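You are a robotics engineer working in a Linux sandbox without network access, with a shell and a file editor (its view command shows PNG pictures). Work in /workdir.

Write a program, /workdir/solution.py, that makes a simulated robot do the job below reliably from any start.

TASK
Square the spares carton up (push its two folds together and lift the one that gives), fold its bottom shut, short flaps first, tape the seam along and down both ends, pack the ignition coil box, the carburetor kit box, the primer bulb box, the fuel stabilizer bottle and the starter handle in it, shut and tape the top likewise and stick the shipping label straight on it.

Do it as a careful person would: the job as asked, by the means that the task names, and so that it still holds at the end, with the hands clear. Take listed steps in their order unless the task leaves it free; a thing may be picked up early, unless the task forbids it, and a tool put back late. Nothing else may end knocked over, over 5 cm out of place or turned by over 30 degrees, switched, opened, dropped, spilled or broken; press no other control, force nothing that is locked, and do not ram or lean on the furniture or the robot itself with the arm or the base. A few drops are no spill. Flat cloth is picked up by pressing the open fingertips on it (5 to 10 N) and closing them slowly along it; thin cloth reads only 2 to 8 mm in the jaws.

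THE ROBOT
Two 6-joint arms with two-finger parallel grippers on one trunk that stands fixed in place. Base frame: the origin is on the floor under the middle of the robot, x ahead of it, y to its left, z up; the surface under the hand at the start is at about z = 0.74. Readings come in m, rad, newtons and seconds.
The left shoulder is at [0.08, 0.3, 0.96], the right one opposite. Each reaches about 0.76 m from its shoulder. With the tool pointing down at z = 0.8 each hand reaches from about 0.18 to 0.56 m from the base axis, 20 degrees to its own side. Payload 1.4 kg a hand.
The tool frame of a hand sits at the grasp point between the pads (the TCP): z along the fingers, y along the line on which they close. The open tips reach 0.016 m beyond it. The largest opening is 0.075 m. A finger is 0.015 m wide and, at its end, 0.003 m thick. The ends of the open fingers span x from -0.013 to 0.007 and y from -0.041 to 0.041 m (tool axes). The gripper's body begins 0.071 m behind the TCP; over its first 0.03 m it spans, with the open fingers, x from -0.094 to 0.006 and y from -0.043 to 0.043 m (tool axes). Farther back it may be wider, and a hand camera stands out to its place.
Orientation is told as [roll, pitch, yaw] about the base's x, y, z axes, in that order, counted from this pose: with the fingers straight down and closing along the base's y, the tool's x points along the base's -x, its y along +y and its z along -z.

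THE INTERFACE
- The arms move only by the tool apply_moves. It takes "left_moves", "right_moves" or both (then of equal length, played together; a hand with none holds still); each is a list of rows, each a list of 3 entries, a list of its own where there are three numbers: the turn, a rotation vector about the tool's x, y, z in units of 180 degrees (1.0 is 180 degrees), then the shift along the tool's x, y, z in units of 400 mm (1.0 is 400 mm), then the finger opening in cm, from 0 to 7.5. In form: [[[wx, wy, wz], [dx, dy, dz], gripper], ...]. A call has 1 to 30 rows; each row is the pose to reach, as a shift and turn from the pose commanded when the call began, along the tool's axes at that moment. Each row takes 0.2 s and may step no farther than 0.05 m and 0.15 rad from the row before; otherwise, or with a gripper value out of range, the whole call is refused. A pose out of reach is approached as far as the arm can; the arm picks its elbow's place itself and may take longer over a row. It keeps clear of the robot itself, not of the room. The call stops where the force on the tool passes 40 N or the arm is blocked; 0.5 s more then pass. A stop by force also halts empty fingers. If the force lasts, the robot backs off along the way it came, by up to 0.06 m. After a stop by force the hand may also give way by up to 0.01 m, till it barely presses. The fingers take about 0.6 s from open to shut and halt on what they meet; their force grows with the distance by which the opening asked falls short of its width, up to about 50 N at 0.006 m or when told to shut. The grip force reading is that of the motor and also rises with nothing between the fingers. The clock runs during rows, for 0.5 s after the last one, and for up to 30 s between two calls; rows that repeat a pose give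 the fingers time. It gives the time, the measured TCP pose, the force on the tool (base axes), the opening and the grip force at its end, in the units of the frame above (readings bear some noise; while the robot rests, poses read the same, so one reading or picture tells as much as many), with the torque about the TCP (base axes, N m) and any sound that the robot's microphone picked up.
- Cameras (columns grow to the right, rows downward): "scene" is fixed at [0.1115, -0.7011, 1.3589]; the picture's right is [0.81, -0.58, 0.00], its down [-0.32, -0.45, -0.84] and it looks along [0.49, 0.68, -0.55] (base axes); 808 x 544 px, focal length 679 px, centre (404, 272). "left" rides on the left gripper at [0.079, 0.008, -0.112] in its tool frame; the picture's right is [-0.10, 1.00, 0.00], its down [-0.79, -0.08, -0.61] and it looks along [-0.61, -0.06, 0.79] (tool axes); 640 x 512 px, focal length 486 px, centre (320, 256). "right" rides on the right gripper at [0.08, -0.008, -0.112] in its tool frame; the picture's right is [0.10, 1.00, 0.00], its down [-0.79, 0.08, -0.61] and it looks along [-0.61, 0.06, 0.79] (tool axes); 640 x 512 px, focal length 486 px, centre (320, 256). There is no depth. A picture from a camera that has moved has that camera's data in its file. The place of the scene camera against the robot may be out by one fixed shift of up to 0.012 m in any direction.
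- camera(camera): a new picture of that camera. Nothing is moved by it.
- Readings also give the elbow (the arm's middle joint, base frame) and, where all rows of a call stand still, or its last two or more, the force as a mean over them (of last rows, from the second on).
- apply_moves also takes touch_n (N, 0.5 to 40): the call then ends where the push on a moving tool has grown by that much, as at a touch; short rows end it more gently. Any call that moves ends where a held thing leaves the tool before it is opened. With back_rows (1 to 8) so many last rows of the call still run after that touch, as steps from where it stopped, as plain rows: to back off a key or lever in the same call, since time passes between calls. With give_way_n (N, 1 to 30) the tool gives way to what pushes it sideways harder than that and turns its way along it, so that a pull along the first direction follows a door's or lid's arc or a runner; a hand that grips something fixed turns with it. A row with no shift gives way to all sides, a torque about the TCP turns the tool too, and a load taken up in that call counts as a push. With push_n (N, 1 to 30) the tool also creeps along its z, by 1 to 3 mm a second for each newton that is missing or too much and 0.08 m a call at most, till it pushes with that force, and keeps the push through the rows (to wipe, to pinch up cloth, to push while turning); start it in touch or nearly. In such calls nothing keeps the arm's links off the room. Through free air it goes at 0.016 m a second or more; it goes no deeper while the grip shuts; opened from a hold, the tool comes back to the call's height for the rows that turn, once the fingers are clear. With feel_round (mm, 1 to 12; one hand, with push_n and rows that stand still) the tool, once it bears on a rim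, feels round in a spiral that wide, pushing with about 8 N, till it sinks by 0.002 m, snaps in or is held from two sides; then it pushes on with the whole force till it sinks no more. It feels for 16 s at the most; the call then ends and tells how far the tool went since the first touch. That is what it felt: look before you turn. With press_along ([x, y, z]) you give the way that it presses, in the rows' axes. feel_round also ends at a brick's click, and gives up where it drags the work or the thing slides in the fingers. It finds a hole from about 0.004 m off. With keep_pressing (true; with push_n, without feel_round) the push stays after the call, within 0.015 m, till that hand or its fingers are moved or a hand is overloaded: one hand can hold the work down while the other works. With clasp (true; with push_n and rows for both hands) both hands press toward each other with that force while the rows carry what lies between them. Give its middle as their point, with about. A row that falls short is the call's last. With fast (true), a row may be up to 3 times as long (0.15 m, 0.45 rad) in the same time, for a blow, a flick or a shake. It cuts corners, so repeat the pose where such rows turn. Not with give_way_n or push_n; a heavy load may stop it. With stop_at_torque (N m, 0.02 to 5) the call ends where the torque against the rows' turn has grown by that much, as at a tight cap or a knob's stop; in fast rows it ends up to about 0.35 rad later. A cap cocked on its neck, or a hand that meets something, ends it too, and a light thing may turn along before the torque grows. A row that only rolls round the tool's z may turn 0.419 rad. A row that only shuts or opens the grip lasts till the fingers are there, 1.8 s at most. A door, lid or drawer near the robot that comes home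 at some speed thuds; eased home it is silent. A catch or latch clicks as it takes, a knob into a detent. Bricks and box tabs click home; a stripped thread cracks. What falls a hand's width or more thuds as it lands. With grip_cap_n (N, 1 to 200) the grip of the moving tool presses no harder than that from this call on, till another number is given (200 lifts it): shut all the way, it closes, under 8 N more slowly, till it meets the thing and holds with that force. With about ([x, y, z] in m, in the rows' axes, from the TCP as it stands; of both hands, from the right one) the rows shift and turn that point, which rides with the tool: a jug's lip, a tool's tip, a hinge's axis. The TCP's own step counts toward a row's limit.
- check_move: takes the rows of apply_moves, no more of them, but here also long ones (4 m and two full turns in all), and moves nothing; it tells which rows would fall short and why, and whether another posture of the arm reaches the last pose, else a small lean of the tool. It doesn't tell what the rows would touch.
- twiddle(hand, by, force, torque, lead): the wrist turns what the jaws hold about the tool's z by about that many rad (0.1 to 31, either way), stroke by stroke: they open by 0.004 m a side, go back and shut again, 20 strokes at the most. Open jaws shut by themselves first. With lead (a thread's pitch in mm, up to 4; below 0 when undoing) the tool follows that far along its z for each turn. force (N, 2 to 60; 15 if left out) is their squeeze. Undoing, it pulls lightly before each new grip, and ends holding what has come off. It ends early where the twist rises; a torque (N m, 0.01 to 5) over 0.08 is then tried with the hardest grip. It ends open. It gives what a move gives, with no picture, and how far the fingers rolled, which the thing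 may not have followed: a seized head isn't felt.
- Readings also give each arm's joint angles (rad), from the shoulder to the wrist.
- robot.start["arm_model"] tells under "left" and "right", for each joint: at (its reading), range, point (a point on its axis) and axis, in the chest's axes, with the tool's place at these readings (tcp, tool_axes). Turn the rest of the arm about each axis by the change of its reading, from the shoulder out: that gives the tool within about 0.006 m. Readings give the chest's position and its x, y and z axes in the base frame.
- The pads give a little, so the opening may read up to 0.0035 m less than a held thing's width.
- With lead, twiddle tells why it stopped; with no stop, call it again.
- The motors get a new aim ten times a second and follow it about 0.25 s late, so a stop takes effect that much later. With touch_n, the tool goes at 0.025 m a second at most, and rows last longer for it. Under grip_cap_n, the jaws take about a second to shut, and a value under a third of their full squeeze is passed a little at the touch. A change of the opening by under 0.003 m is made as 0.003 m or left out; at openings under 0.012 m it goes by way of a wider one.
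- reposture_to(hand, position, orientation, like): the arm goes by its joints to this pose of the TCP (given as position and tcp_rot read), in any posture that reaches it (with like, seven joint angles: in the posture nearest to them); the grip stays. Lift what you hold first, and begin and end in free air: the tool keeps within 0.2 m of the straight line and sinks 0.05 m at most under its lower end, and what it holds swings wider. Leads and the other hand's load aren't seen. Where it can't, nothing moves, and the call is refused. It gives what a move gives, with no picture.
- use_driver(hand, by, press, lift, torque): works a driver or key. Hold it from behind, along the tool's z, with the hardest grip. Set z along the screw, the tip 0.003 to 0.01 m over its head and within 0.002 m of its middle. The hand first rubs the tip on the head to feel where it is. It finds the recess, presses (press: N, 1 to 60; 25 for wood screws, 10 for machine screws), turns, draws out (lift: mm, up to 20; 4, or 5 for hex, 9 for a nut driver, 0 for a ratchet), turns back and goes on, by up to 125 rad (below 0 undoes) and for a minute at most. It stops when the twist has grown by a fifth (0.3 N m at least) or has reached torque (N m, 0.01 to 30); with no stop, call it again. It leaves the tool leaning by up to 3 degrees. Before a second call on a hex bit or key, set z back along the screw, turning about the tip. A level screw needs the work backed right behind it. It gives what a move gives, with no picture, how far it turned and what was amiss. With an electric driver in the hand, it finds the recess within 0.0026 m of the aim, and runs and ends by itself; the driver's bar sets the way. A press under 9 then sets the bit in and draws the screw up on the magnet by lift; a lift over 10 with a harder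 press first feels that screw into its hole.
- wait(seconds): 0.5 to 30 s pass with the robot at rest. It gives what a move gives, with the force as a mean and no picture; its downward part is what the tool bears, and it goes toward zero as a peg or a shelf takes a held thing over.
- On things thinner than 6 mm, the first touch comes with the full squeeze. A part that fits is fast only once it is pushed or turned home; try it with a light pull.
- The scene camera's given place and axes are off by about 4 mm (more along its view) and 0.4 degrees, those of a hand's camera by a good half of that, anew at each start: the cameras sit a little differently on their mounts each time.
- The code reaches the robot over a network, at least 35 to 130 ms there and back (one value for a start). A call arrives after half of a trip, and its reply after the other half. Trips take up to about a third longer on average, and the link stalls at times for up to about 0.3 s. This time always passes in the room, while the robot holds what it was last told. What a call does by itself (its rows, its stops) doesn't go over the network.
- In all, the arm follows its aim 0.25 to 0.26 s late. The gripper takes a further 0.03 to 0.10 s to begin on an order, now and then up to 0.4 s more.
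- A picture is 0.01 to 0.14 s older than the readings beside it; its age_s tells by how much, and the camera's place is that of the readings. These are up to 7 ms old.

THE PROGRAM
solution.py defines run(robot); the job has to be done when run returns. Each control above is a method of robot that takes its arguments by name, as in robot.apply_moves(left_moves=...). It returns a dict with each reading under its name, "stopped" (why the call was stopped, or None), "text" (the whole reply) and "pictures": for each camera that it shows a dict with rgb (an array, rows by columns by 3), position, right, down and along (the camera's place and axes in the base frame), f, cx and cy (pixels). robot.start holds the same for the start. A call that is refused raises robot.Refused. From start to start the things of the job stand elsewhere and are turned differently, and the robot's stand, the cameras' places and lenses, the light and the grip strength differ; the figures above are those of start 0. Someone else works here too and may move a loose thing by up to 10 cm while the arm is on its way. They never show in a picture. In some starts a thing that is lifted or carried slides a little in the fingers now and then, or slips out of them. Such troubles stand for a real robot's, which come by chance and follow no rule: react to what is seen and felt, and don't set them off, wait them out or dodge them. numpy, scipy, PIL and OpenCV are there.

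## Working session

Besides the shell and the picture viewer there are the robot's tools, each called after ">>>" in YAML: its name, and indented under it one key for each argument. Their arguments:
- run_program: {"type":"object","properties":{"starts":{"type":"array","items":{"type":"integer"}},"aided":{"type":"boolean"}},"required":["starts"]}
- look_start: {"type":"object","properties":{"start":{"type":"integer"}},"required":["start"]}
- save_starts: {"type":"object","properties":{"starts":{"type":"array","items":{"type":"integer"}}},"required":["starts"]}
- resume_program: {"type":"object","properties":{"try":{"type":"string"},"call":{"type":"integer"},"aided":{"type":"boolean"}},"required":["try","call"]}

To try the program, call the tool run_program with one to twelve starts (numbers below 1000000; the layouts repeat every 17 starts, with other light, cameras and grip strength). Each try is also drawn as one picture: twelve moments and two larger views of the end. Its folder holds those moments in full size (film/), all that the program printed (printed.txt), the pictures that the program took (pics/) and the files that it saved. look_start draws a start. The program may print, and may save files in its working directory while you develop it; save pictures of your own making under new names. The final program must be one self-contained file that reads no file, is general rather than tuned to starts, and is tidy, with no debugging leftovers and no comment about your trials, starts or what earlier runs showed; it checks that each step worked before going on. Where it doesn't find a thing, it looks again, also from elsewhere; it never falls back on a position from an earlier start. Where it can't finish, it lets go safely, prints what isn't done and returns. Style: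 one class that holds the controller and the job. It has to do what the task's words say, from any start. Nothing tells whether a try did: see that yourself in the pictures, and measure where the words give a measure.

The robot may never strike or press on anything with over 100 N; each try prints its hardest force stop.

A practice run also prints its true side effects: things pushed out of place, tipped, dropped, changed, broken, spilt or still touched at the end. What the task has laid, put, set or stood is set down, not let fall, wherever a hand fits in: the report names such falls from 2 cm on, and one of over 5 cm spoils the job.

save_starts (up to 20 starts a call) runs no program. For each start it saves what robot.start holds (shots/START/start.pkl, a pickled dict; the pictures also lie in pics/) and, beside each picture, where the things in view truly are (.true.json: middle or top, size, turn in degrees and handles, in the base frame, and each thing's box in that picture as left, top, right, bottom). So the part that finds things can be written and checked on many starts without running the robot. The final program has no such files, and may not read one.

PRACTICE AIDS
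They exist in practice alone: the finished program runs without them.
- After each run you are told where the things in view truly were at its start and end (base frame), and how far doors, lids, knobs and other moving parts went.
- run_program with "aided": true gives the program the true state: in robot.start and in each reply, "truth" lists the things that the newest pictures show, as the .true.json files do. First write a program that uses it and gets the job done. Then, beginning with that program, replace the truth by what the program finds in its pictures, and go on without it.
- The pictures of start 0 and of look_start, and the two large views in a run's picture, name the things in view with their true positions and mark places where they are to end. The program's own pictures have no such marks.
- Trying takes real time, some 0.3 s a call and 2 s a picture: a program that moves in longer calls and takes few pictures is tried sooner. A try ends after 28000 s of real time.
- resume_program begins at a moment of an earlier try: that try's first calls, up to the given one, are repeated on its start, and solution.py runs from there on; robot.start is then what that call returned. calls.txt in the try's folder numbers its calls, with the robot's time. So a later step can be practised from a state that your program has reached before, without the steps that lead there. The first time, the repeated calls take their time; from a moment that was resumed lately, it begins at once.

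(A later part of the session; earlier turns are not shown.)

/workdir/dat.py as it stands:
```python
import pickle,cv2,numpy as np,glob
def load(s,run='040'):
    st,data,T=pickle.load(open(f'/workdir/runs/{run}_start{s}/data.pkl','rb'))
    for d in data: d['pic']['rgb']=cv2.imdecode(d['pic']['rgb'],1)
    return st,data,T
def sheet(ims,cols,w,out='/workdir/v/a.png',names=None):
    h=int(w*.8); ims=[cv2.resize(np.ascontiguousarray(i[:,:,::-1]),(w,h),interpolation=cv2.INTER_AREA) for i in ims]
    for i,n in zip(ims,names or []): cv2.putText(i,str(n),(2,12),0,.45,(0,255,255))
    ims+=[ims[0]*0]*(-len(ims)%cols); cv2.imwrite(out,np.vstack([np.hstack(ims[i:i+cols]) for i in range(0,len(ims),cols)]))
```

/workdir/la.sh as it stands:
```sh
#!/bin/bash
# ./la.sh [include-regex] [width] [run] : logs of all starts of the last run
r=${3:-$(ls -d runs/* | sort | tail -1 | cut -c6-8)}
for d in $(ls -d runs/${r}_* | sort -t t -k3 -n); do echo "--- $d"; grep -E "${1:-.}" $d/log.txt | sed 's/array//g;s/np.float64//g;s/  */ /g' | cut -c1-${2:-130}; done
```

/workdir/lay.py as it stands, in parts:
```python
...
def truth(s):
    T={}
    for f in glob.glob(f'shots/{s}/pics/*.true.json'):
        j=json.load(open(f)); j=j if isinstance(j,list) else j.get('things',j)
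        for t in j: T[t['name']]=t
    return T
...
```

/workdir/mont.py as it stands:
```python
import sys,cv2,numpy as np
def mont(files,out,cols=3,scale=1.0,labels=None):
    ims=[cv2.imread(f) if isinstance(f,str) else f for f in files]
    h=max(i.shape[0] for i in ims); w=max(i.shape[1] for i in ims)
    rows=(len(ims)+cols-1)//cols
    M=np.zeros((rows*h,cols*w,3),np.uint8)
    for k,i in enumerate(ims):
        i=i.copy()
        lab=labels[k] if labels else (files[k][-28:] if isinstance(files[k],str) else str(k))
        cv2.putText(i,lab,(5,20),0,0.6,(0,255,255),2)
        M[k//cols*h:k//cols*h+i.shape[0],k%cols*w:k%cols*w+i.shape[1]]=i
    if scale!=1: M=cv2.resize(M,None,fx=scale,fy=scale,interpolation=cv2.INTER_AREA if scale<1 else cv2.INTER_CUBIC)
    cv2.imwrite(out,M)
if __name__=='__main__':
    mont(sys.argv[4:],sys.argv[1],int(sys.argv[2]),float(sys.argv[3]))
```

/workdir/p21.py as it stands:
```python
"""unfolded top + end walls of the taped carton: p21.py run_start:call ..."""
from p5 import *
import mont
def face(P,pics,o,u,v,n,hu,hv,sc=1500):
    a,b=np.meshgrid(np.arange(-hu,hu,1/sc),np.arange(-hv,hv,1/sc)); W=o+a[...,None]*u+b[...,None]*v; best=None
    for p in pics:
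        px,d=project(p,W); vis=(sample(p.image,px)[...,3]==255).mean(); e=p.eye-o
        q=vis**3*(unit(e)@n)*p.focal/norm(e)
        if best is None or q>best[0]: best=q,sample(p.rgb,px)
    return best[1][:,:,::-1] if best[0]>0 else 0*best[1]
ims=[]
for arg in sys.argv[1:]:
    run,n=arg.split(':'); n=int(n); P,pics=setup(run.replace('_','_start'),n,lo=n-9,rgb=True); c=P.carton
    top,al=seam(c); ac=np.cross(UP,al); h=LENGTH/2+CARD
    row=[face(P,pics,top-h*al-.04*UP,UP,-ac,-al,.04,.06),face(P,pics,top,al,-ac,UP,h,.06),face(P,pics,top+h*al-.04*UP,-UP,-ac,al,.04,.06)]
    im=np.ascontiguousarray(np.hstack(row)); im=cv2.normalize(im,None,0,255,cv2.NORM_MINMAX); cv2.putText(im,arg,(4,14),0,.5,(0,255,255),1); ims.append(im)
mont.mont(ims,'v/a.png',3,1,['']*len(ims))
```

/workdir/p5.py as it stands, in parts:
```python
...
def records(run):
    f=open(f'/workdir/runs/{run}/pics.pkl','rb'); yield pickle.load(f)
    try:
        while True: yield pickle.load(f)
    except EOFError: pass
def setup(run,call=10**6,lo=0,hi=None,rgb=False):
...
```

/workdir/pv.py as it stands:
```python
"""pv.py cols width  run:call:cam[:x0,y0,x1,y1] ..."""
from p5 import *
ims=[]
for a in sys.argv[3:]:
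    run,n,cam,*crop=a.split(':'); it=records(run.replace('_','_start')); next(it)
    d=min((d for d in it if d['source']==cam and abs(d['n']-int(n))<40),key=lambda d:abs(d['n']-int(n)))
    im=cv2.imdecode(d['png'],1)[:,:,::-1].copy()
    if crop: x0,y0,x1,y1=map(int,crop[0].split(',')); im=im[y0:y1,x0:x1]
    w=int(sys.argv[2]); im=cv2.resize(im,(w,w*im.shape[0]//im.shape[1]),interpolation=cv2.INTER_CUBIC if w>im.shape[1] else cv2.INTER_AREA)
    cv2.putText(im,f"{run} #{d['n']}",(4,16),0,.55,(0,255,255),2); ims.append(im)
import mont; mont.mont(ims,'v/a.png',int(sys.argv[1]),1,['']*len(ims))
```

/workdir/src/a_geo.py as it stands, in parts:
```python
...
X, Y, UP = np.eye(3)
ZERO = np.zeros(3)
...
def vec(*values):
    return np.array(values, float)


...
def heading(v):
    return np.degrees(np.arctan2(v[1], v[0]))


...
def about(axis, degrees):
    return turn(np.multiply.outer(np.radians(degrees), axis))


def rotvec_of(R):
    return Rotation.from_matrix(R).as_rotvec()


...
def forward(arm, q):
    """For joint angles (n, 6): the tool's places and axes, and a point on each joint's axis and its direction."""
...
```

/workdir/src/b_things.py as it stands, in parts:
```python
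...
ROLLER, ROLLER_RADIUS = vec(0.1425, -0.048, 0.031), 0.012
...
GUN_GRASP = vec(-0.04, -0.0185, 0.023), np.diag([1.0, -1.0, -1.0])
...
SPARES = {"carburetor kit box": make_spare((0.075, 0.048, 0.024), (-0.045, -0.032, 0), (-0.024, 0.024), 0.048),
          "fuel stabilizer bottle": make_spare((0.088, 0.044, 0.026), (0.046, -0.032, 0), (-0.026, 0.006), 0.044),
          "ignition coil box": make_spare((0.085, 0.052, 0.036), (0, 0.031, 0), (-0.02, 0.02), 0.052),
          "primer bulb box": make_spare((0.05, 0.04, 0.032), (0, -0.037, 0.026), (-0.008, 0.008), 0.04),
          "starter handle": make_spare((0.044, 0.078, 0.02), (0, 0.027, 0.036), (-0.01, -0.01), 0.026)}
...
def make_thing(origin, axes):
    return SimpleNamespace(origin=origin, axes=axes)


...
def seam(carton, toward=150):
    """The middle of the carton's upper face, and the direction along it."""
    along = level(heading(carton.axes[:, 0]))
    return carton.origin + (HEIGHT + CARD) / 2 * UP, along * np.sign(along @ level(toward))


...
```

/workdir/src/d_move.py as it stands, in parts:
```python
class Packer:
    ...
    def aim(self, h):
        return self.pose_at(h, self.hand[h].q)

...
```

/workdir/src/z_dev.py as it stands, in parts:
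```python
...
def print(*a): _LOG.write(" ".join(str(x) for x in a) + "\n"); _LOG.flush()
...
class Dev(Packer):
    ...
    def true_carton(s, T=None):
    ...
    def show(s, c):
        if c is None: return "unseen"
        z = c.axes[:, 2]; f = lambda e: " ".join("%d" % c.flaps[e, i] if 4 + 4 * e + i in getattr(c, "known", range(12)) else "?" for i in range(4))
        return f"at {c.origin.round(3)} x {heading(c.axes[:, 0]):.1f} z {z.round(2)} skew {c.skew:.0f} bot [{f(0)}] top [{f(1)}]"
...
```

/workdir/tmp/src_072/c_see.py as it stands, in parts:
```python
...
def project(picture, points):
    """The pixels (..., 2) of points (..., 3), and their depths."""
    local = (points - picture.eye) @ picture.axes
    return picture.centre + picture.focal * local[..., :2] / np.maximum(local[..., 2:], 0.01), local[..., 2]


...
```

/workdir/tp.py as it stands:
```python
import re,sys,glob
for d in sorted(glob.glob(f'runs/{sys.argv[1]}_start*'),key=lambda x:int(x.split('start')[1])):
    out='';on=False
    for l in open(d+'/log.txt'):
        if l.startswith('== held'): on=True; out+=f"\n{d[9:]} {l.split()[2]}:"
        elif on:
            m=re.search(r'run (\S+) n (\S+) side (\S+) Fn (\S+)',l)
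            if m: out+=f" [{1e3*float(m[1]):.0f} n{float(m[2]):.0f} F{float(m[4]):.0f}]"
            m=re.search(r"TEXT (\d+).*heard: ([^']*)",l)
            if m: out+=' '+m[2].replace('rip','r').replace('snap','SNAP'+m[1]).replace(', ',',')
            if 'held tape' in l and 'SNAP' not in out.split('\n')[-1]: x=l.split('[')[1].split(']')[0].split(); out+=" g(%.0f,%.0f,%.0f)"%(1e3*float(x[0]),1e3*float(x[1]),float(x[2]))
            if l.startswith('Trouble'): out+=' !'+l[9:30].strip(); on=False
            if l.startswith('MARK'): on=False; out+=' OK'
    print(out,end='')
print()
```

View /workdir/v/a.png

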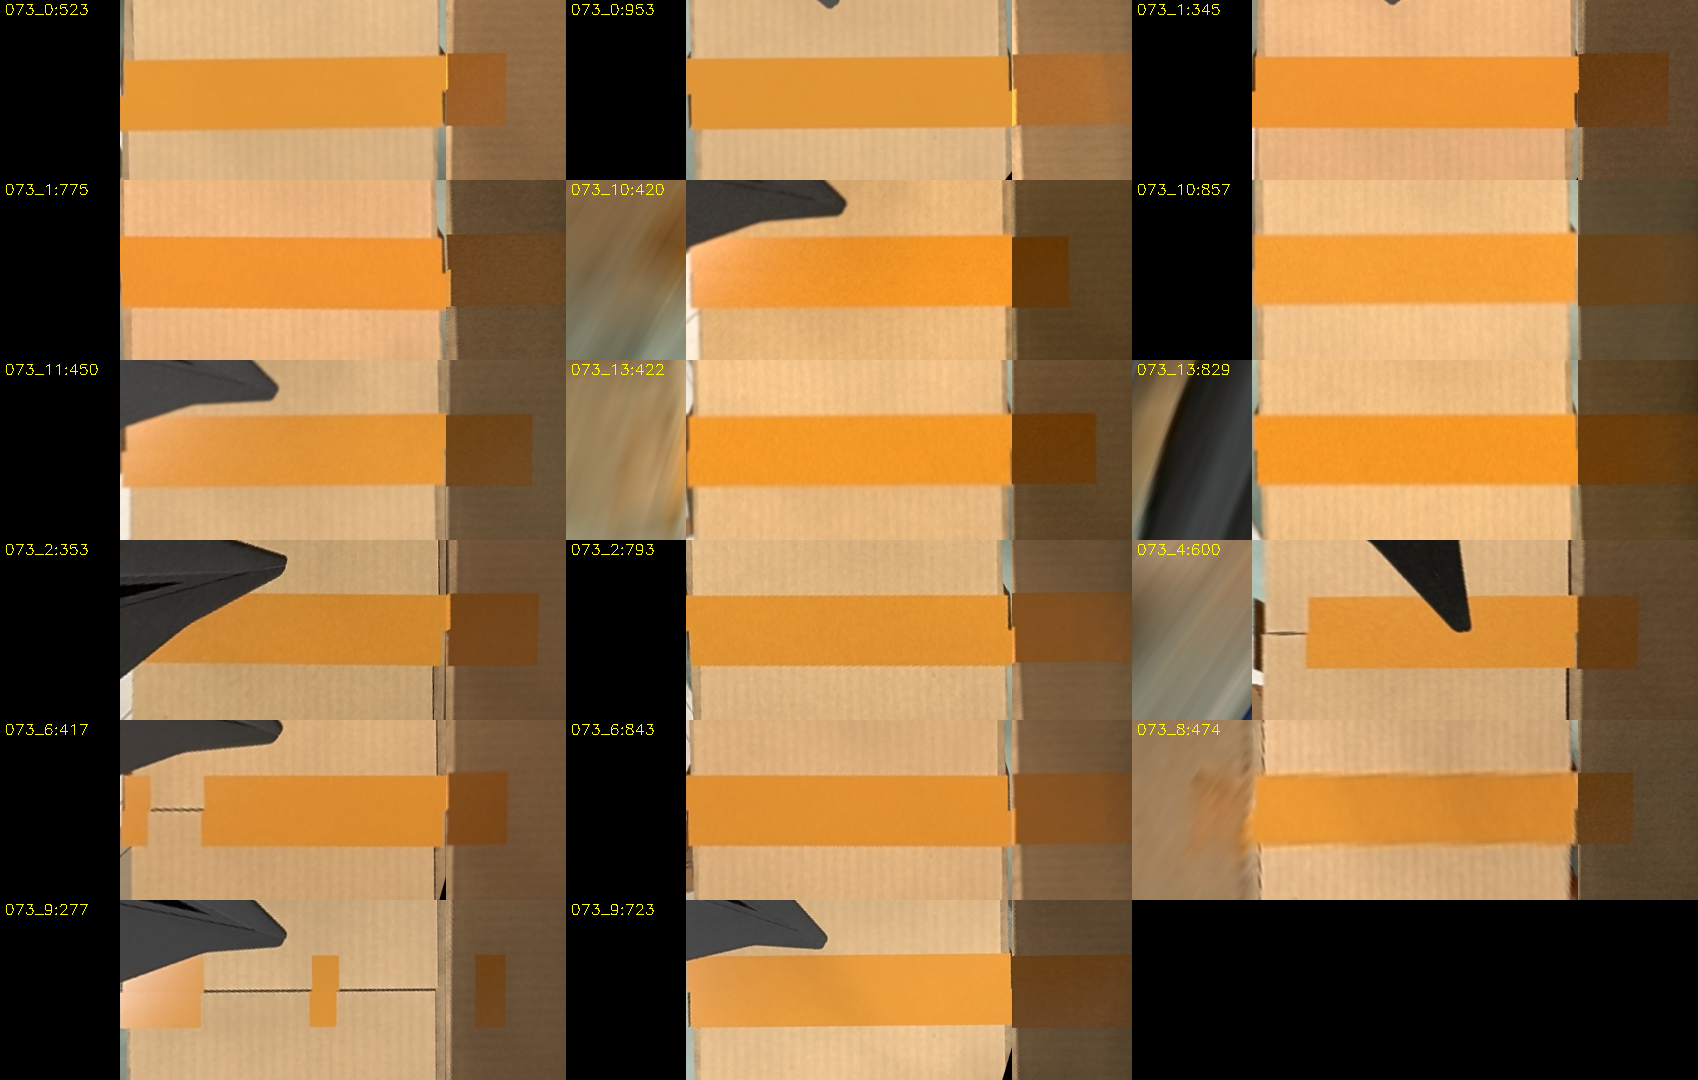

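```bash
cd /workdir; cat > p20.py <<'E'
from p5 import *
it=records('073_start9'); next(it)
for d in it:
    if 222<=d['n']<=236 and 'tape gun' in d['truth']: print(d['n'],d['source'],{k:v for k,v in d['truth']['tape gun'].items()})
E
python3 p20.py | cut -c1-600; awk '/== held/{c++} c==1' runs/073_start9/log.txt | grep -E "run |==" | head -18 | cut -c1-100
```

```text
226 right {'name': 'red tape gun', 'centre': [0.495, -0.373, 0.821], 'size': [0.307, 0.125, 0.058], 'yaw': 92.0, 'tilt': 1, 'foot_top_z': [0.79, 0.851], 'handles': [[0.516, -0.466, 0.82]]}
228 scene {'name': 'red tape gun', 'centre': [0.495, -0.373, 0.821], 'size': [0.307, 0.125, 0.058], 'yaw': 92.0, 'tilt': 1, 'foot_top_z': [0.791, 0.851], 'handles': [[0.517, -0.466, 0.821]]}
229 left {'name': 'red tape gun', 'centre': [0.495, -0.373, 0.821], 'size': [0.307, 0.125, 0.058], 'yaw': 92.0, 'tilt': 1, 'foot_top_z': [0.791, 0.851], 'handles': [[0.517, -0.466, 0.821]]}
230 right {'name': 'red tape gun', 'centre': [0.495, -0.373, 0.821], 'size': [0.307, 0.125, 0.058], 'yaw': 92.0, 'tilt': 1, 'foot_top_z': [0.791, 0.851], 'handles': [[0.517, -0.466, 0.821]]}
234 right {'name': 'red tape gun', 'centre': [0.606, -0.117, 1.031], 'size': [0.307, 0.125, 0.058], 'yaw': 136.0, 'tilt': 91, 'foot_top_z': [0.873, 1.189], 'handles': [[0.595, -0.113, 1.125]]}
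== held #232 at [ 0.421 -0.029  0.864] x -28.9 z [ 0.  0. -1.] skew 89 bot [90 90 90 90] top [? ? ? 
== touch #237 at [ 0.421 -0.03   0.864] x -28.9 z [ 0. -0. -1.] skew 89 bot [90 90 90 90] top [? ? ?
   #237 run -0.159 n -0.0 side 1.9 Fn 5.2 drag 1.3 w 0.0218
   #238 run -0.139 n 0.3 side -0.9 Fn 5.2 drag 2.4 w 0.0218
   #239 run -0.138 n 0.1 side -1.0 Fn 3.4 drag 2.9 w 0.0218
   #240 run -0.118 n -2.9 side -5.2 Fn 0.3 drag 2.9 w 0.0218
   #241 run -0.084 n -1.5 side 0.0 Fn 0.7 drag 0.5 w 0.0218
   #242 run -0.055 n 1.0 side -2.7 Fn 4.8 drag 0.4 w 0.0218
   #243 run -0.024 n 0.8 side -1.4 Fn 4.5 drag 0.4 w 0.0218
== half #244 at [ 0.421 -0.03   0.864] x -29.0 z [ 0.  0. -1.] skew 89 bot [90 90 90 90] top [? ? ? 
   #247 run -0.023 n 0.4 side -1.4 Fn 4.4 drag 0.4 w 0.0218
   #248 run 0.007 n 1.5 side -1.2 Fn 4.1 drag 1.3 w 0.0218
   #249 run 0.038 n 1.0 side -1.8 Fn 3.9 drag 1.6 w 0.0218
   #250 run 0.071 n -0.2 side -0.2 Fn 4.8 drag 1.3 w 0.0218
   #251 run 0.137 n -5.3 side 7.1 Fn 0.6 drag 4.3 w 0.0218
   #252 run 0.157 n -4.7 side 8.7 Fn 2.2 drag -0.5 w 0.0218
== bent #331 at [ 0.395 -0.008  0.79 ] x -88.2 z [0. 0. 1.] skew 89 bot [? 89 ? 89] top [0 -74 0 -83
== packed #366 at [ 0.395 -0.008  0.79 ] x -88.5 z [ 0. -0.  1.] skew 89 bot [90 89 ? ?] top [0 -42 
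```

```bash
cd /workdir; cat > p22.py <<'E'
from p5 import *
import re
def true_gun(P,t,g):
    c,h=vec(*t['centre']),vec(*t['handles'][0]); d=g.axes@vec(-.0936,-.0177,-.001)
    R=Rotation.align_vectors([h-c],[d])[0].as_matrix()@g.axes
    return make_thing(c-R@vec(0,0,.029),R)
if __name__=='__main__':
  for s in (0,1,2,6,8,9,10,11,13):
    run=f'073_start{s}'; L=open(f'runs/{run}/log.txt').read()
    for m in re.finditer(r"== held.*?held tape gu #(\d+) \[(.*?)\]",L,re.S):
        n=int(m[1]); ch=np.array(m[2].split(),float); P,pics=setup(run,n,lo=n); p=pics[-1]
        if 'tape gun' not in p.truth: print(s,n,'no truth'); continue
        arm=P.arm['right']; tp,tR,_,_=forward(arm,p.q+arm.error[:6]); tp,tR=tp[0]+arm.error[6:9],tR[0]
        def thing(ch): 
            place,axes=GUN_GRASP; place,axes=place+axes@vec(ch[0],0,ch[1]),axes@about(Y,ch[2]); return make_thing(tp-tR@axes.T@place,tR@axes.T)
        g=thing(ZERO); G=true_gun(P,p.truth['tape gun'],g); c=P.true_carton(P.T); r=lambda g:g.origin+g.axes@ROLLER
        def rel(g,c): top,al=seam(c); d=r(g)-top; return 1e3*vec(d@al,d@np.cross(UP,al),d[2])
        print(s,n,'true-believed',(rel(G,c)-rel(g,P.carton)).round(0),' seen-believed',(rel(thing(ch),c)-rel(g,c)).round(0),'rot',np.degrees(rotvec_of(g.axes.T@G.axes)).round(1))
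E
python3 p22.py
```

```text
0 479 true-believed [ 2. -4.  5.]  seen-believed [ 0. -8.  1.] rot [-0.4  1.8  0.7]
0 911 true-believed [  4. -11.   5.]  seen-believed [ 1. -6. -1.] rot [-0.3  1.5  0.2]
1 305 true-believed [ 1. -8.  7.]  seen-believed [ 0. -6.  1.] rot [-0.2  0.9  1.3]
1 733 true-believed [ -1. -12.   6.]  seen-believed [ 0. -7. -0.] rot [-0.2  0.9  1.4]
2 306 true-believed [ 0. -6.  5.]  seen-believed [ -0. -14.   1.] rot [-0.4  2.1  0.9]
2 757 true-believed [-1. -7.  8.]  seen-believed [ -0. -13.   4.] rot [-0.3  1.6  0.9]
6 300 true-believed [ -1. -22.   3.]  seen-believed [  0. -19.  -0.] rot [-1.3  6.7  1.2]
6 374 true-believed [-0. -0.  8.]  seen-believed [-0. 10.  2.] rot [-0.4  2.1  0.6]
6 806 true-believed [  0. -10.  11.]  seen-believed [-1. 11.  3.] rot [-0.4  2.2  1.1]
8 367 true-believed [ 3. -3.  6.]  seen-believed [ 0.  4. -1.] rot [-0.3  1.3  0.5]
8 437 true-believed [ 6. -8.  8.]  seen-believed [-0. -7.  0.] rot [-0.2  1.3  0.8]
9 234 true-believed [ -3. -11.   3.]  seen-believed [ 0. -8. -1.] rot [-0.3  1.3  0.7]
9 683 true-believed [ -2. -15.   3.]  seen-believed [  0. -10.  -0.] rot [-0.1  0.7  0.3]
10 376 true-believed [ 1. -2.  7.]  seen-believed [ -0. -20.   3.] rot [-0.3  1.7  0.1]
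10 819 true-believed [ -1. -14.   9.]  seen-believed [  1. -14.   3.] rot [-0.4  1.9 -0. ]
11 403 true-believed [-1. -8.  0.]  seen-believed [ 0. -7. -1.] rot [-0.2  1.   1.2]
13 319 true-believed [ 3. -7.  7.]  seen-believed [ -0. -19.   4.] rot [-0.3  1.6  0. ]
13 384 true-believed [ 7. -3.  6.]  seen-believed [ -0. -12.   4.] rot [-0.3  1.7  0.6]
13 786 true-believed [-1. -9.  6.]  seen-believed [ -0. -21.   3.] rot [-0.3  1.6  0.6]
```

```bash
cd /workdir; cat > p23.py <<'E'
from p22 import *
def states(run):
    f=open(f'/workdir/runs/{run}/states.pkl','rb')
    try:
        while True: yield pickle.load(f)
    except EOFError: pass
for s in (0,1,2,6,8,9,10,11,13):
    run=f'073_start{s}'; L=open(f'runs/{run}/log.txt').read(); P,_=setup(run,100,hi=-1); out=''
    want={int(m[2]):m[1] for m in re.finditer(r"== (touch|half) #(\d+)",L)}
    for n,b in states(run):
        if n in want:
            k=want.pop(n); P.__dict__.update(pickle.loads(b))
            if 'tape gun' not in P.seen: out+=f' | {n} {k} -'; continue
            p,R=P.aim('right'); place,axes=GUN_GRASP; g=make_thing(p-R@axes.T@place,R@axes.T); G=true_gun(P,P.seen['tape gun'],g); c=P.true_carton()
            top,al=seam(c); d=G.origin+G.axes@ROLLER-top; ac=np.cross(UP,al)
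            out+=f" | {n} {k} {(1e3*vec(d@al,d@ac,d[2])).round(0)} ax({np.degrees(G.axes[:,2]@al):.0f},{np.degrees(G.axes[2,2]):.0f})"
    print(s,out)
E
python3 p23.py | sed 's/  */ /g; s/\. / /g'
```

```text
0 | 482 touch [-123 0 -37.] ax(-0,-1) | 488 half [-25 -4 11.] ax(-1,-2) | 914 touch [-124 -4 -38.] ax(-0,-1) | 920 half [-20 -6 11.] ax(-1,-1)
1 | 310 touch [-122 -5 -34.] ax(0,0) | 315 half [-20 -11 12.] ax(-0,-1) | 736 touch [-123 -6 -37.] ax(0,-0) | 743 half [-19 -10 11.] ax(-0,-1)
2 | 309 touch [-123 0 -43.] ax(0,-1) | 319 half [-25 -9 11.] ax(-0,-3) | 760 touch [-121 -8 -33.] ax(0,-2) | 765 half [-24 -12 11.] ax(-0,-2)
6 | 305 touch [-123 -15 -39.] ax(-0,-5) | 311 half [-15 -23 13.] ax(-1,-6) | 379 touch [-123 4 -28.] ax(0,-2) | 383 half [-13 -1 11.] ax(-0,-2) | 809 touch [-123 1 -35.] ax(-0,-1) | 814 half [-20 -5 11.] ax(-1,-2)
8 | 372 touch [-124 -4 -25.] ax(0,-1) | 376 half [-13 -4 11.] ax(0,-1) | 442 touch [-123 -4 -28.] ax(-0,-1) | 446 half [-23 -10 11.] ax(-1,-1)
9 | 237 touch [-123 -11 -41.] ax(0,-1) | 244 half [-24 -14 12.] ax(-0,-1) | 686 touch [-123 -6 -40.] ax(0,0) | 693 half [-27 -14 11.] ax(-0,-1)
10 | 381 touch [-122 -0 -34.] ax(0,-1) | 386 half [-17 -6 12.] ax(0,-1) | 824 touch [-122 -5 -34.] ax(-0,-1) | 828 half [-19 -9 12.] ax(-0,-1)
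11 | 406 touch [-122 -4 -45.] ax(-0,0) | 416 half [-23 -9 12.] ax(-0,-1)
13 | 324 touch [-122 -7 -28.] ax(0,-1) | 328 half [-14 -9 12.] ax(0,-1) | 388 touch [-122 -2 -35.] ax(1,-1) | 394 half [-19 -8 11.] ax(1,-1) | 791 touch [-124 -4 -42.] ax(0,-1) | 799 half [-21 -11 11.] ax(0,-2)
```

```bash
cd /workdir; for s in 1 2 3 4 6 7 8 10 11; do echo "--- $s"; grep -B3 -E "Trouble.*(wasn't where|gripped|slipped)" runs/073_start$s/log.txt | grep -E "approach|find [^c]|find carb|grip |Trouble|STOP|held" | sed 's/  */ /g; s/Trouble: the/!/; s/ deg//g; s/ mm//g' | cut -c1-110; done
```

```text
--- 1
 approach starter -8 -99 -4.4 -> -8 -99 -4.4 dz 0 0.0 66
 find starter #82 0 -0 -0.3 0.94 64 | -21 -8 -79.8 0.47 66
! starter handle wasn't where it had been
 approach carbure -0 4 -5.9 -> -4 1 0.2 dz -0 0.95 74
 grip carbure 0.0471 9.8
 STOP 416 ['stopped in row 4 (left hand): the held thing left the tool; the commanded pose is now the measured
! carburetor kit box has slipped out of the left hand
 approach starter -2 5 -0.3 -> -1 -1 0.1 dz -1 1.0 65
 STOP 590 ['stopped in row 2 (left hand): the force on the tool passed its limit at 41 N (the readings are fro
 grip starter 0.0285 1.2
! starter handle has slipped out of the left hand
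 approach label f 5 -17 -0.3 -> 2 2 -1.2 dz -4 0.39 94
 find label f #827 -2 -0 -0.8 0.45 191 | -3 -0 -1.0 0.45 191
! label feeder wasn't where it had been
--- 2
 approach carbure 38 4 -2.0 -> 23 12 -0.6 dz 3 0.52 71
 find carbure #418 -7 -6 0.3 0.78 50 | -7 -6 0.5 0.76 51
! carburetor kit box wasn't where it had been
--- 3
 approach starter -43 21 -1.5 -> -29 30 -1.9 dz 3 0.24 38
 find starter #83 29 92 85.8 0.13 30 | -59 31 -3.5 0.00 33
 find starter #86 -4 -6 -1.2 1.00 31 | 5 -14 103.8 0.39 31
! starter handle wasn't where it had been
--- 4
 approach starter 12 -62 -11.8 -> 12 -62 -11.8 dz -0 0.0 66
 find starter #81 3 -5 -0.2 0.94 48 | -18 6 -79.0 0.68 31
! starter handle wasn't where it had been
--- 6
 grip fuel st 0.0437 10.7
 held fuel st #528 [ 0.0051 0.0007 -1.0754] 0.76 76
 STOP 529 ['stopped in row 5 (left hand): the held thing left the tool; the commanded pose is now the measured
! fuel stabilizer bottle has slipped out of the left hand
 approach fuel st -21 -4 4.1 -> -5 0 -0.0 dz -1 0.95 115
 find fuel st #543 -5 1 2.7 0.97 70
! fuel stabilizer bottle wasn't where it had been
--- 7
 approach starter -6 5 0.2 -> -5 4 0.6 dz 4 0.97 68
 grip starter 0.0 39.9
! starter handle wasn't gripped as it should be
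 approach starter -5 -17 8.0 -> -8 5 1.1 dz 5 0.94 65
 find starter #201 -5 1 1.1 0.86 59
! starter handle wasn't where it had been
 approach starter -5 -30 6.1 -> -5 -30 3.5 dz -0 0.33 23
 find starter #297 -7 2 0.5 0.80 55
! starter handle wasn't where it had been
--- 8
 approach fuel st 37 -44 -4.2 -> 38 -35 -8.0 dz 0 0.07 109
 find fuel st #110 -2 -2 -0.6 0.88 86 | -2 -3 1.6 0.88 86
! fuel stabilizer bottle wasn't where it had been
 grip starter 0.0267 9.2
 held starter #697 [0.0091 0.0033 3.1865] 0.82 11
 STOP 698 ['heard: thud, thud', 'stopped in row 11 (left hand): the held thing left the tool; the commanded po
! starter handle has slipped out of the left hand
 find starter #712 -10 71 122.1 0.00 32 | -81 212 142.1 0.00 23
 find starter #715 -10 71 122.1 0.00 58 | 82 233 -47.9 0.00 29
 find starter #720 -235 -552 66.2 0.47 21 | -247 -533 111.6 0.39 36
! starter handle wasn't where it had been
--- 10
 grip starter 0.0262 14.3
 held starter #91 [0.0015 0.0008 0.927 ] 0.36 11
 STOP 92 ['stopped in row 14 (left hand): the held thing left the tool; the commanded pose is now the measured
! starter handle has slipped out of the left hand
 approach starter -38 29 19.0 -> -22 30 21.7 dz 7 0.24 41
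 find starter #626 -15 1 -144.8 0.10 13 | -19 30 20.9 0.03 18
 find starter #629 5 -10 177.4 0.46 35 | -19 -5 -1.7 0.43 37
! starter handle wasn't where it had been
 approach starter 5 -10 177.4 -> 3 -6 -179.9 dz -2 0.73 44
 grip starter 0.0 41.0
! starter handle wasn't gripped as it should be
 approach starter 6 -10 179.1 -> 6 -8 179.8 dz -6 0.83 64
 grip starter 0.0 41.9
! starter handle wasn't gripped as it should be
 approach starter 39 -18 -179.2 -> 39 -18 -179.2 dz -6 0.0 51
 find starter #679 -10 -4 3.7 0.88 48 | 10 8 -77.9 0.54 46
! starter handle wasn't where it had been
 approach label f -14 -4 -0.3 -> -12 -3 0.7 dz -3 0.36 135
 find label f #919 -162 -138 -128.0 0.58 76 | -14 -4 -0.2 0.48 170
! label feeder wasn't where it had been
 approach label f -162 -138 -128.0 -> -152 -130 -122.0 dz 1 0.08 126
 find label f #946 -222 -89 142.1 0.40 182 | -154 -134 -127.6 0.33 159
 find label f #950 -10 -1 0.7 0.50 240 | -73 -25 -122.9 0.20 243
! label feeder wasn't where it had been
--- 11
 approach primer -12 -30 18.5 -> -6 -19 17.1 dz -6 0.37 35
 find primer #196 -10 -3 -1.5 0.76 41
! primer bulb box wasn't where it had been
 approach primer -12 -14 -83.8 -> -6 -8 -89.9 dz 3 0.52 62
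 grip primer 0.0488 13.0
! primer bulb box wasn't gripped as it should be
 approach primer -16 -10 89.2 -> -15 -9 88.3 dz 2 0.37 62
 find primer #668 -14 1 -78.6 0.75 40
! primer bulb box wasn't where it had been
 approach primer -14 1 -78.6 -> -12 -3 -72.1 dz 1 0.52 62
 grip primer 0.0539 13.8
! primer bulb box wasn't gripped as it should be
 approach primer -8 -3 -78.1 -> -12 -3 -74.1 dz 2 0.5 54
 grip primer 0.0541 12.1
! primer bulb box wasn't gripped as it should be
 approach primer -9 -5 -78.1 -> -11 -2 -73.9 dz 1 0.45 62
 grip primer 0.055 12.5
! primer bulb box wasn't gripped as it should be
```

```bash
cd /workdir; cat > p24.py <<'E'
"""crops round a thing's truth box: p24.py name run_start:lo:hi ..."""
from p5 import *
import mont
ims=[]; name=sys.argv[1]
for a in sys.argv[2:]:
    run,lo,hi,*k=a.split(':'); it=records(run.replace('_','_start')); next(it); c=[]
    for d in it:
        if int(lo)<=d['n']<=int(hi) and name in d['truth']:
            t=d['truth'][name]; p=SimpleNamespace(**d); px,dep=project(p,vec(*t['centre'])); s=int(.12*p.focal/dep)
            im=cv2.getRectSubPix(cv2.imdecode(d['png'],1)[:,:,::-1].copy(),(s,s),tuple(px)); im=cv2.resize(im,(300,300),interpolation=cv2.INTER_CUBIC)
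            im=(255*(im/255)**.6).astype('u1'); cv2.putText(im,f"{run} #{d['n']} {t.get('tilt')}",(4,16),0,.5,(0,255,255),1); c.append((dep,im))
    ims+=[x[1] for x in sorted(c,key=lambda x:x[0])[:int(k[0]) if k else 1]]
mont.mont(ims,'v/a.png',5,1,['']*len(ims))
E
python3 p24.py "starter handle" 073_0:60:900:3 073_7:60:300:3 073_10:60:700:4; python3 - <<'E'
from p5 import *
P,_=setup('073_start8',900,hi=-1)
for n in SPARES: print(P.T[n])
E
```

```text
{'name': 'carburetor kit box', 'centre': [0.432, -0.041, 0.759], 'size': [0.075, 0.048, 0.024], 'yaw': -93.0, 'tilt': 0, 'foot_top_z': [0.747, 0.771]}
{'name': 'fuel stabilizer bottle', 'centre': [0.431, 0.048, 0.76], 'size': [0.088, 0.044, 0.026], 'yaw': 93.0, 'tilt': 0, 'foot_top_z': [0.747, 0.773]}
{'name': 'ignition coil box', 'centre': [0.374, -0.007, 0.765], 'size': [0.085, 0.052, 0.036], 'yaw': 88.0, 'tilt': 0, 'foot_top_z': [0.747, 0.783]}
{'name': 'primer bulb box', 'centre': [0.433, -0.004, 0.789], 'size': [0.05, 0.04, 0.032], 'yaw': -90.0, 'tilt': 3, 'foot_top_z': [0.771, 0.806]}
{'name': 'starter handle', 'centre': [0.466, 0.148, 0.785], 'size': [0.078, 0.044, 0.02], 'yaw': 91.0, 'tilt': 90, 'foot_top_z': [0.74, 0.83]}Traceback (most recent call last):
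  File "/workdir/p24.py", line 10, in <module>
    im=cv2.getRectSubPix(cv2.imdecode(d['png'],1)[:,:,::-1].copy(),(s,s),tuple(px)); im=cv2.resize(im,(300,300),interpolation=cv2.INTER_CUBIC)
cv2.error: OpenCV(4.12.0) /io/opencv/modules/core/src/matrix.cpp:246: error: (-215:Assertion failed) s >= 0 in function 'setSize'
```

```bash
cd /workdir; sed -i 's/s=int(.12\*p.focal\/dep)/s=int(.12*p.focal\/dep)\n            if dep<.05 or (abs(px-p.centre)>p.centre).any(): continue/' p24.py; python3 p24.py "starter handle" 073_0:60:900:3 073_7:60:300:3 073_10:60:700:3 073_8:699:730:1 && echo ok
```

```text
ok
```

View /workdir/v/a.png

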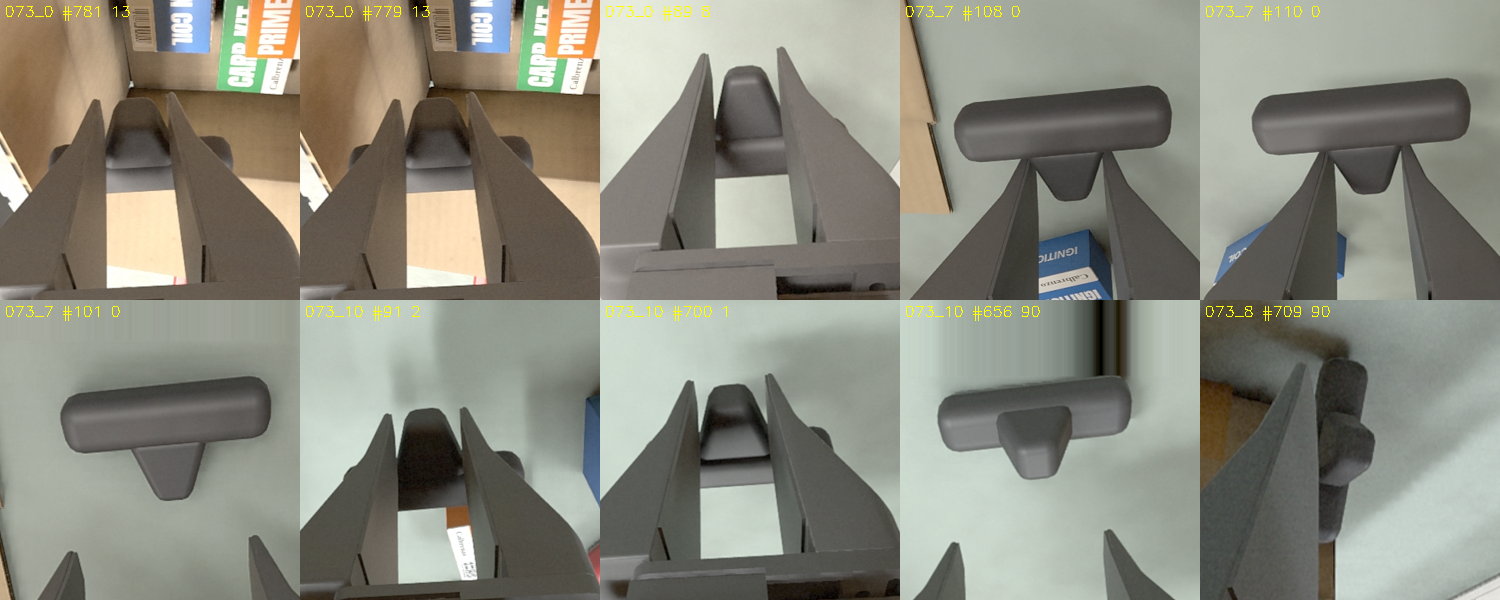

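```bash
cd /workdir; ./la.sh "lift |== (handover|alone|over|trouble)|MARK squ|no free|passed its limit" 200 073 | awk '/^---/{printf "\n%s ",$2; d=0; next} /MARK/{d=1} d==0{ if($1=="lift") printf "L%s%s/%s ",$2,substr($4,3,3),$6; else if($1=="==") {for(i=1;i<=NF;i++) if($i=="skew") sk=$(i+1); for(i=1;i<=NF;i++) if($i=="x") {yy=$(i-2); hd=$(i+1)}; printf "%s%s(sk%s y%s h%s) ",substr($2,1,2),$3,sk,yy,hd} else printf "!%s ",$2 }' | sed 's/runs.073_//'; echo
```

```text
start0 L2:151/2 L10:151/8 L25:151/23 L45:150/43 L70:151/69 L100:153/100 ha#350(sk106 y0.157 h-92.7) al#353(sk106 y0.157 h-92.8) ov#355(sk135 y0.223 h-93.3) 
start1 tr#83(sk2 y-0.022 h-87.5) L2:141/4 L10:142/13 L25:144/27 L45:147/47 L70:151/68 L100:158/95 ha#179(sk96 y0.82 h-77.6) al#182(sk96 y0.097 h-77.6) ov#184(sk135 y0.141 h-77.7) 
start2 L2:150/3 L10:151/11 L25:151/26 L45:152/46 L70:153/72 L100:155/99 ha#186(sk104 y0.093 h-92.8) al#189(sk103 y0.093 h-92.9) ov#191(sk135 y0.165 h-93.8) 
start3 tr#87(sk2 y0.051 h-76.5) L2:151/3 L10:151/12 L25:152/27 L45:154/48 L70:156/70 L100:159/98 ha#178(sk103 y0.82 h-86.3) al#181(sk102 y0.128 h-86.4) ov#183(sk111 y0.219 h-89.1) !the tr#192(sk61 y0.199 h-86.8) L14:150/14 L25:149/26 L45:149/47 L70:150/73 L100:151/100 ha#247(sk105 y0.138 h-91.1) al#250(sk104 y0.138 h-91.1) ov#252(sk135 y0.185 h-91.4) 
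start4 tr#82(sk2 y-0.085 h-71.2) L2:152/2 L10:152/10 L25:157/21 L45:164/32 L2:152/3 L10:152/11 L25:152/25 L45:152/44 L70:152/69 L100:154/97 ha#212(sk100 y0.099 h-83.7) al#215(sk100 y0.1 h-83.6) ov#217(sk135 y0.141 h-83.6) 
start6 L2:151/2 L10:152/9 L25:156/20 L45:163/31 L2:152/1 L10:152/9 L25:151/23 L45:150/41 L70:149/68 L100:151/99 ha#172(sk105 y0.82 h-104.6) al#175(sk103 y0.118 h-104.6) ov#177(sk135 y0.164 h-104.5) 
start7 tr#91(sk2 y0.051 h-67.1) L2:151/2 L10:151/12 L25:152/27 L45:153/46 L70:154/70 L100:156/98 ha#183(sk102 y0.114 h-82.5) al#186(sk101 y0.114 h-82.6) ov#188(sk76 y0.238 h-83.3) tr#202(sk53 y0.213 h-83.1) !the tr#210(sk53 y0.213 h-83.1) !the tr#219(sk53 y0.213 h-83.1) L11:150/11 L25:149/26 L45:149/46 L70:149/71 L100:151/99 ha#279(sk105 y0.124 h-84.9) al#282(sk104 y0.124 h-85.0) ov#284(sk64 y0.256 h-85.4) tr#298(sk50 y0.241 h-85.5) 
start8 tr#111(sk2 y-0.118 h-110.8) L2:149/3 L10:151/10 L25:156/22 L45:165/34 L2:151/3 L10:151/12 L25:151/28 L45:151/49 L70:152/72 L100:155/100 ha#244(sk106 y0.093 h-91.5) al#247(sk106 y0.093 h-91.6) ov#249(sk135 y0.141 h-92.0) 
start9 L2:144/4 L10:146/13 L25:148/28 L45:149/49 L70:152/70 L100:157/95 ha#116(sk98 y0.82 h-85.1) al#119(sk97 y0.104 h-85.2) ov#121(sk135 y0.15 h-85.3) 
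start10 tr#93(sk2 y-0.054 h-77.2) L2:151/3 L10:152/9 L25:156/21 L45:166/34 L2:152/5 L10:151/11 L25:152/26 L45:152/47 L70:152/70 L100:154/95 ha#243(sk102 y0.098 h-74.9) al#246(sk101 y0.098 h-75.0) ov#248(sk135 y0.139 h-75.1) 
start11 !150 !stopped tr#151(sk2 y-0. h-82.2) L2:151/3 L10:151/10 L25:156/23 L45:153/43 L70:155/70 L100:155/98 ha#178(sk104 y0.092 h-82.1) al#181(sk103 y0.092 h-82.1) ov#183(sk81 y0.212 h-82.0) tr#197(sk55 y0.181 h-81.9) !the tr#205(sk55 y0.181 h-81.9) !the tr#213(sk55 y0.181 h-81.9) L11:141/13 L25:143/28 L45:145/50 L70:149/73 L100:154/100 ha#273(sk102 y0.112 h-84.4) al#276(sk102 y0.113 h-84.3) ov#278(sk135 y0.152 h-84.4) 
start13 L2:151/2 L10:152/9 L25:156/20 L45:163/31 L2:152/2 L10:151/10 L25:151/24 L45:150/46 L70:150/71 L100:153/99 ha#203(sk105 y0.087 h-105.7) al#206(sk104 y0.087 h-105.7) ov#208(sk135 y0.149 h-106.3) 
```

```bash
cd /workdir; ls runs/073_start0/*labelled* runs/073_start0/film | head -20; python3 mont.py v/a.png 3 0.8 runs/073_start{0,9,13}/*labelled_left.jpg runs/073_start{0,9,13}/*end_scene.jpg; grep -h -i "label" runs/073_start{0,9,13}/printed.txt | head; python3 - <<'E'
from p5 import *
for s in (0,9,13):
    P,_=setup(f'073_start{s}',2000,hi=-1); print([ (k,v) for k,v in P.T.items() if 'label' in k and 'feeder' not in k], P.show(P.true_carton(P.T)))
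E
```

```text
runs/073_start0/s23_labelled_left.jpg
runs/073_start0/s23_labelled_scene.jpg

runs/073_start0/film:
00_0s.png
01_475s.png
02_724s.png
03_904s.png
04_1100s.png
05_1186s.png
06_1242s.png
07_1295s.png
08_1407s.png
09_1434s.png
10_1467s.png
11_1519s.png
[('shipping label', {'name': 'shipping label', 'centre': [0.375, 0.03, 0.84], 'size': [0.076, 0.114, 0.0], 'yaw': -13.0, 'tilt': 0, 'foot_top_z': [0.839, 0.84]})] at [0.395 0.023 0.79 ] x -96.9 z [-0.01  0.01  1.  ] skew 88 bot [90 89 90 89] top [90 90 90 90]
[('shipping label', {'name': 'shipping label', 'centre': [0.35, 0.01, 0.84], 'size': [0.076, 0.114, 0.0], 'yaw': -8.0, 'tilt': 0, 'foot_top_z': [0.839, 0.84]})] at [ 0.389 -0.006  0.79 ] x -91.2 z [-0.15  0.06  0.99] skew 89 bot [90 89 90 89] top [90 90 90 90]
[('shipping label', {'name': 'shipping label', 'centre': [0.366, 0.022, 0.84], 'size': [0.076, 0.114, 0.0], 'yaw': -29.0, 'tilt': 0, 'foot_top_z': [0.839, 0.84]})] at [ 0.399 -0.     0.79 ] x 42.0 z [-0.09  0.09  0.99] skew 89 bot [90 89 90 89] top [90 90 90 90]
```

View /workdir/v/a.png

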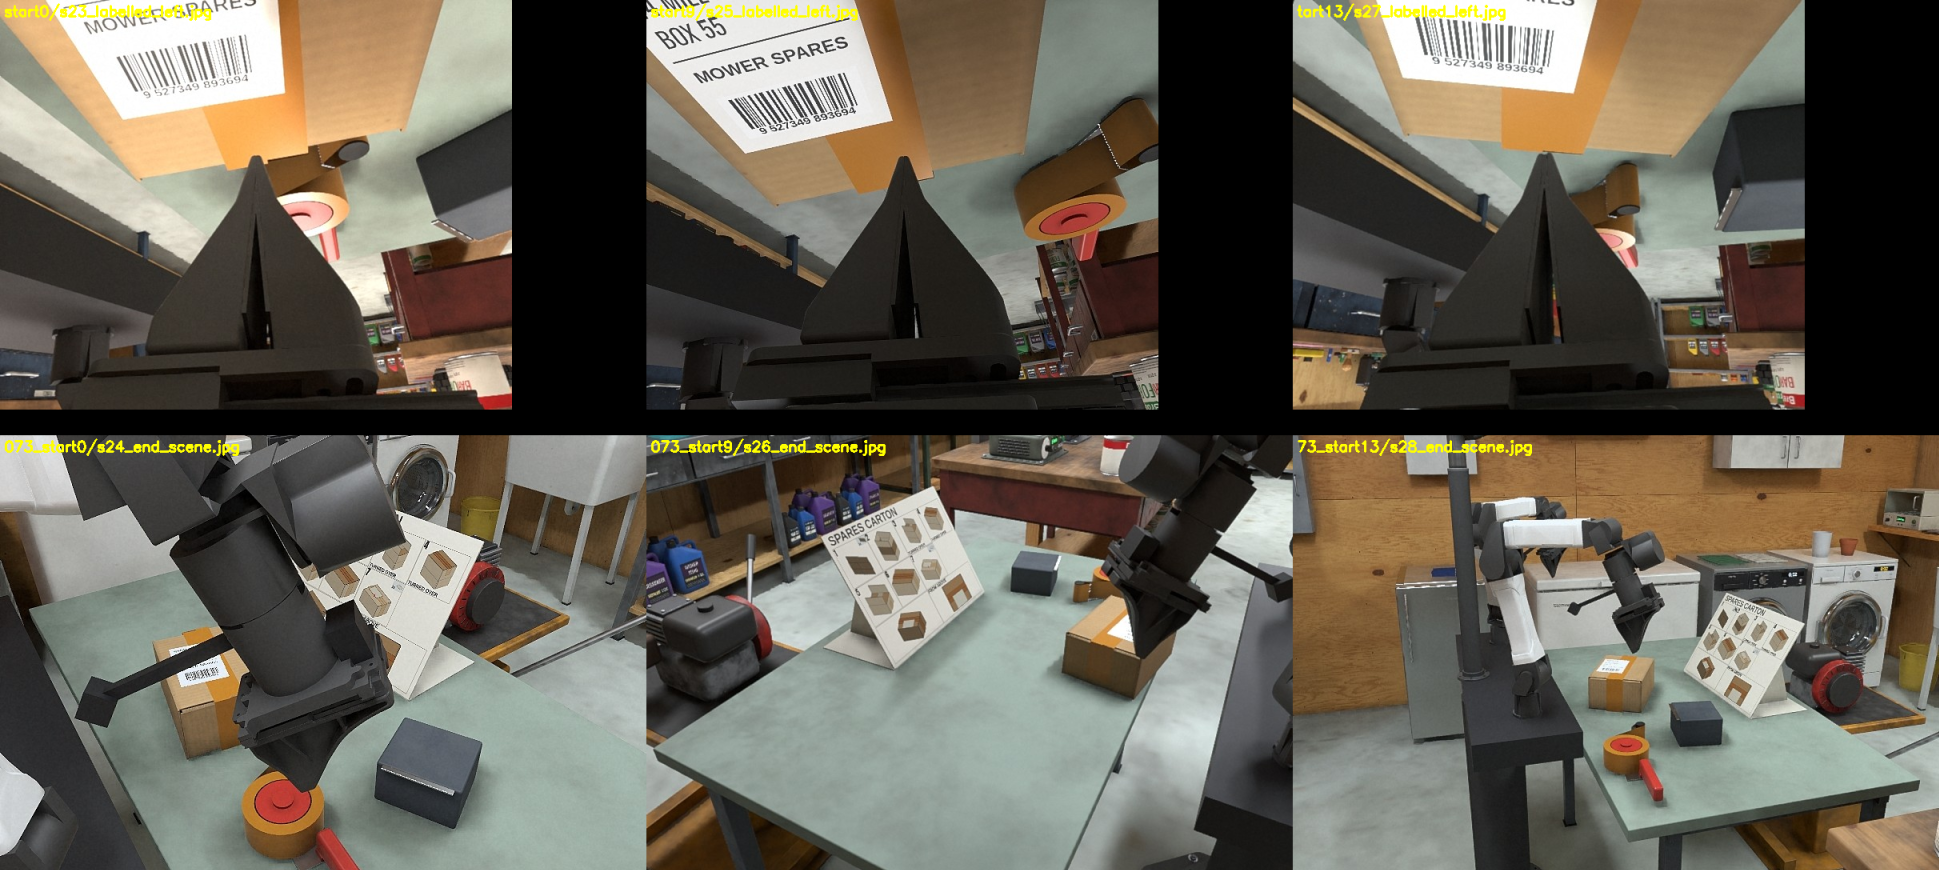

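```bash
cd /workdir; for s in 0 9 13; do grep -E "== (end|labelled)|find carton" runs/073_start$s/log.txt | tail -3 | cut -c1-120; done; grep -E "== (end|labelled)" runs/072_start5/log.txt | cut -c1-100; python3 - <<'E'
from p5 import *
P,_=setup(f'072_start5',2000,hi=-1); print(P.T['shipping label'])
for s in (0,9,13):
    P,_=setup(f'073_start{s}',2000,hi=-1); print(P.T['label feeder']['yaw'], heading(P.things['label feeder'].axes[:,0]), heading(P.carton.axes[:,0]))
E
cat p16.sh; cat fk.py | head -70
```

```text
   find carton #979 -6 -3 -0 mm -4.6 deg sk 88/88 0.88 268 | -1 -4 -0 mm 22.3 deg sk 88/88 0.15 260
== labelled #1012 at [0.395 0.023 0.79 ] x -101.0 z [-0. -0.  1.] skew 88 bot [? ? ? ?] top [90 90 90 ?]
== end #1015 unseen
   find carton #736 -9 14 -0 mm -6.3 deg sk 89/89 0.88 284 | 15 -20 -0 mm 82.9 deg sk 89/89 0.39 237
== labelled #764 at [ 0.376 -0.     0.79 ] x -98.3 z [0. 0. 1.] skew 89 bot [? ? ? ?] top [90 ? 90 90]
== end #767 unseen
   find carton #842 -11 6 -0 mm 17.6 deg sk 90/89 0.96 235 | -2 -33 -0 mm -72.2 deg sk 89/89 0.50 233
== labelled #876 at [0.39  0.006 0.79 ] x 60.2 z [0. 0. 1.] skew 89 bot [? ? ? ?] top [90 90 90 90]
== end #879 unseen
== labelled #804 at [0.405 0.007 0.79 ] x 58.1 z [0. 0. 1.] skew 89 bot [? ? ? ?] top [90 89 90 ?]
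== end #807 unseen
{'name': 'shipping label', 'centre': [0.378, 0.033, 0.84], 'size': [0.076, 0.114, 0.0], 'yaw': -31.0, 'tilt': 0, 'foot_top_z': [0.84, 0.84]}
-63.0 -63.18691153066266 -101.23623692923204
-77.0 -77.31426339458723 -98.94475677708219
-100.0 -100.02848083342666 59.00495717410672
#!/bin/bash
a=(); b=(); i=0; for s in "$@"; do if ((i++ % 2)); then b+=($s); else a+=($s); fi; done
(python3 p16.py ${a[@]} > tmp/o1.txt 2>&1 &  python3 p16.py ${b[@]} > tmp/o2.txt 2>&1; wait); cat tmp/o1.txt tmp/o2.txt | sed 's/#1000000//g;s/  */ /g' | cut -c1-${W:-260}
"""python fk.py START : runs solution.py on the kinematic stand-in"""
import sys,runpy,time,os,fake,lay
os.chdir('/workdir'); st=int(sys.argv[1]); T=list(lay.truth(st).values()); os.makedirs('tmp/f',exist_ok=True); os.chdir('tmp/f')
G=runpy.run_path('/workdir/solution.py'); t=time.time()
try: G['run'](fake.Fake(G,st,truth=T))
finally: print(open('log.txt').read()[-int(sys.argv[2]) if len(sys.argv)>2 else -6000:]); print('cpu',round(time.time()-t,1))
```

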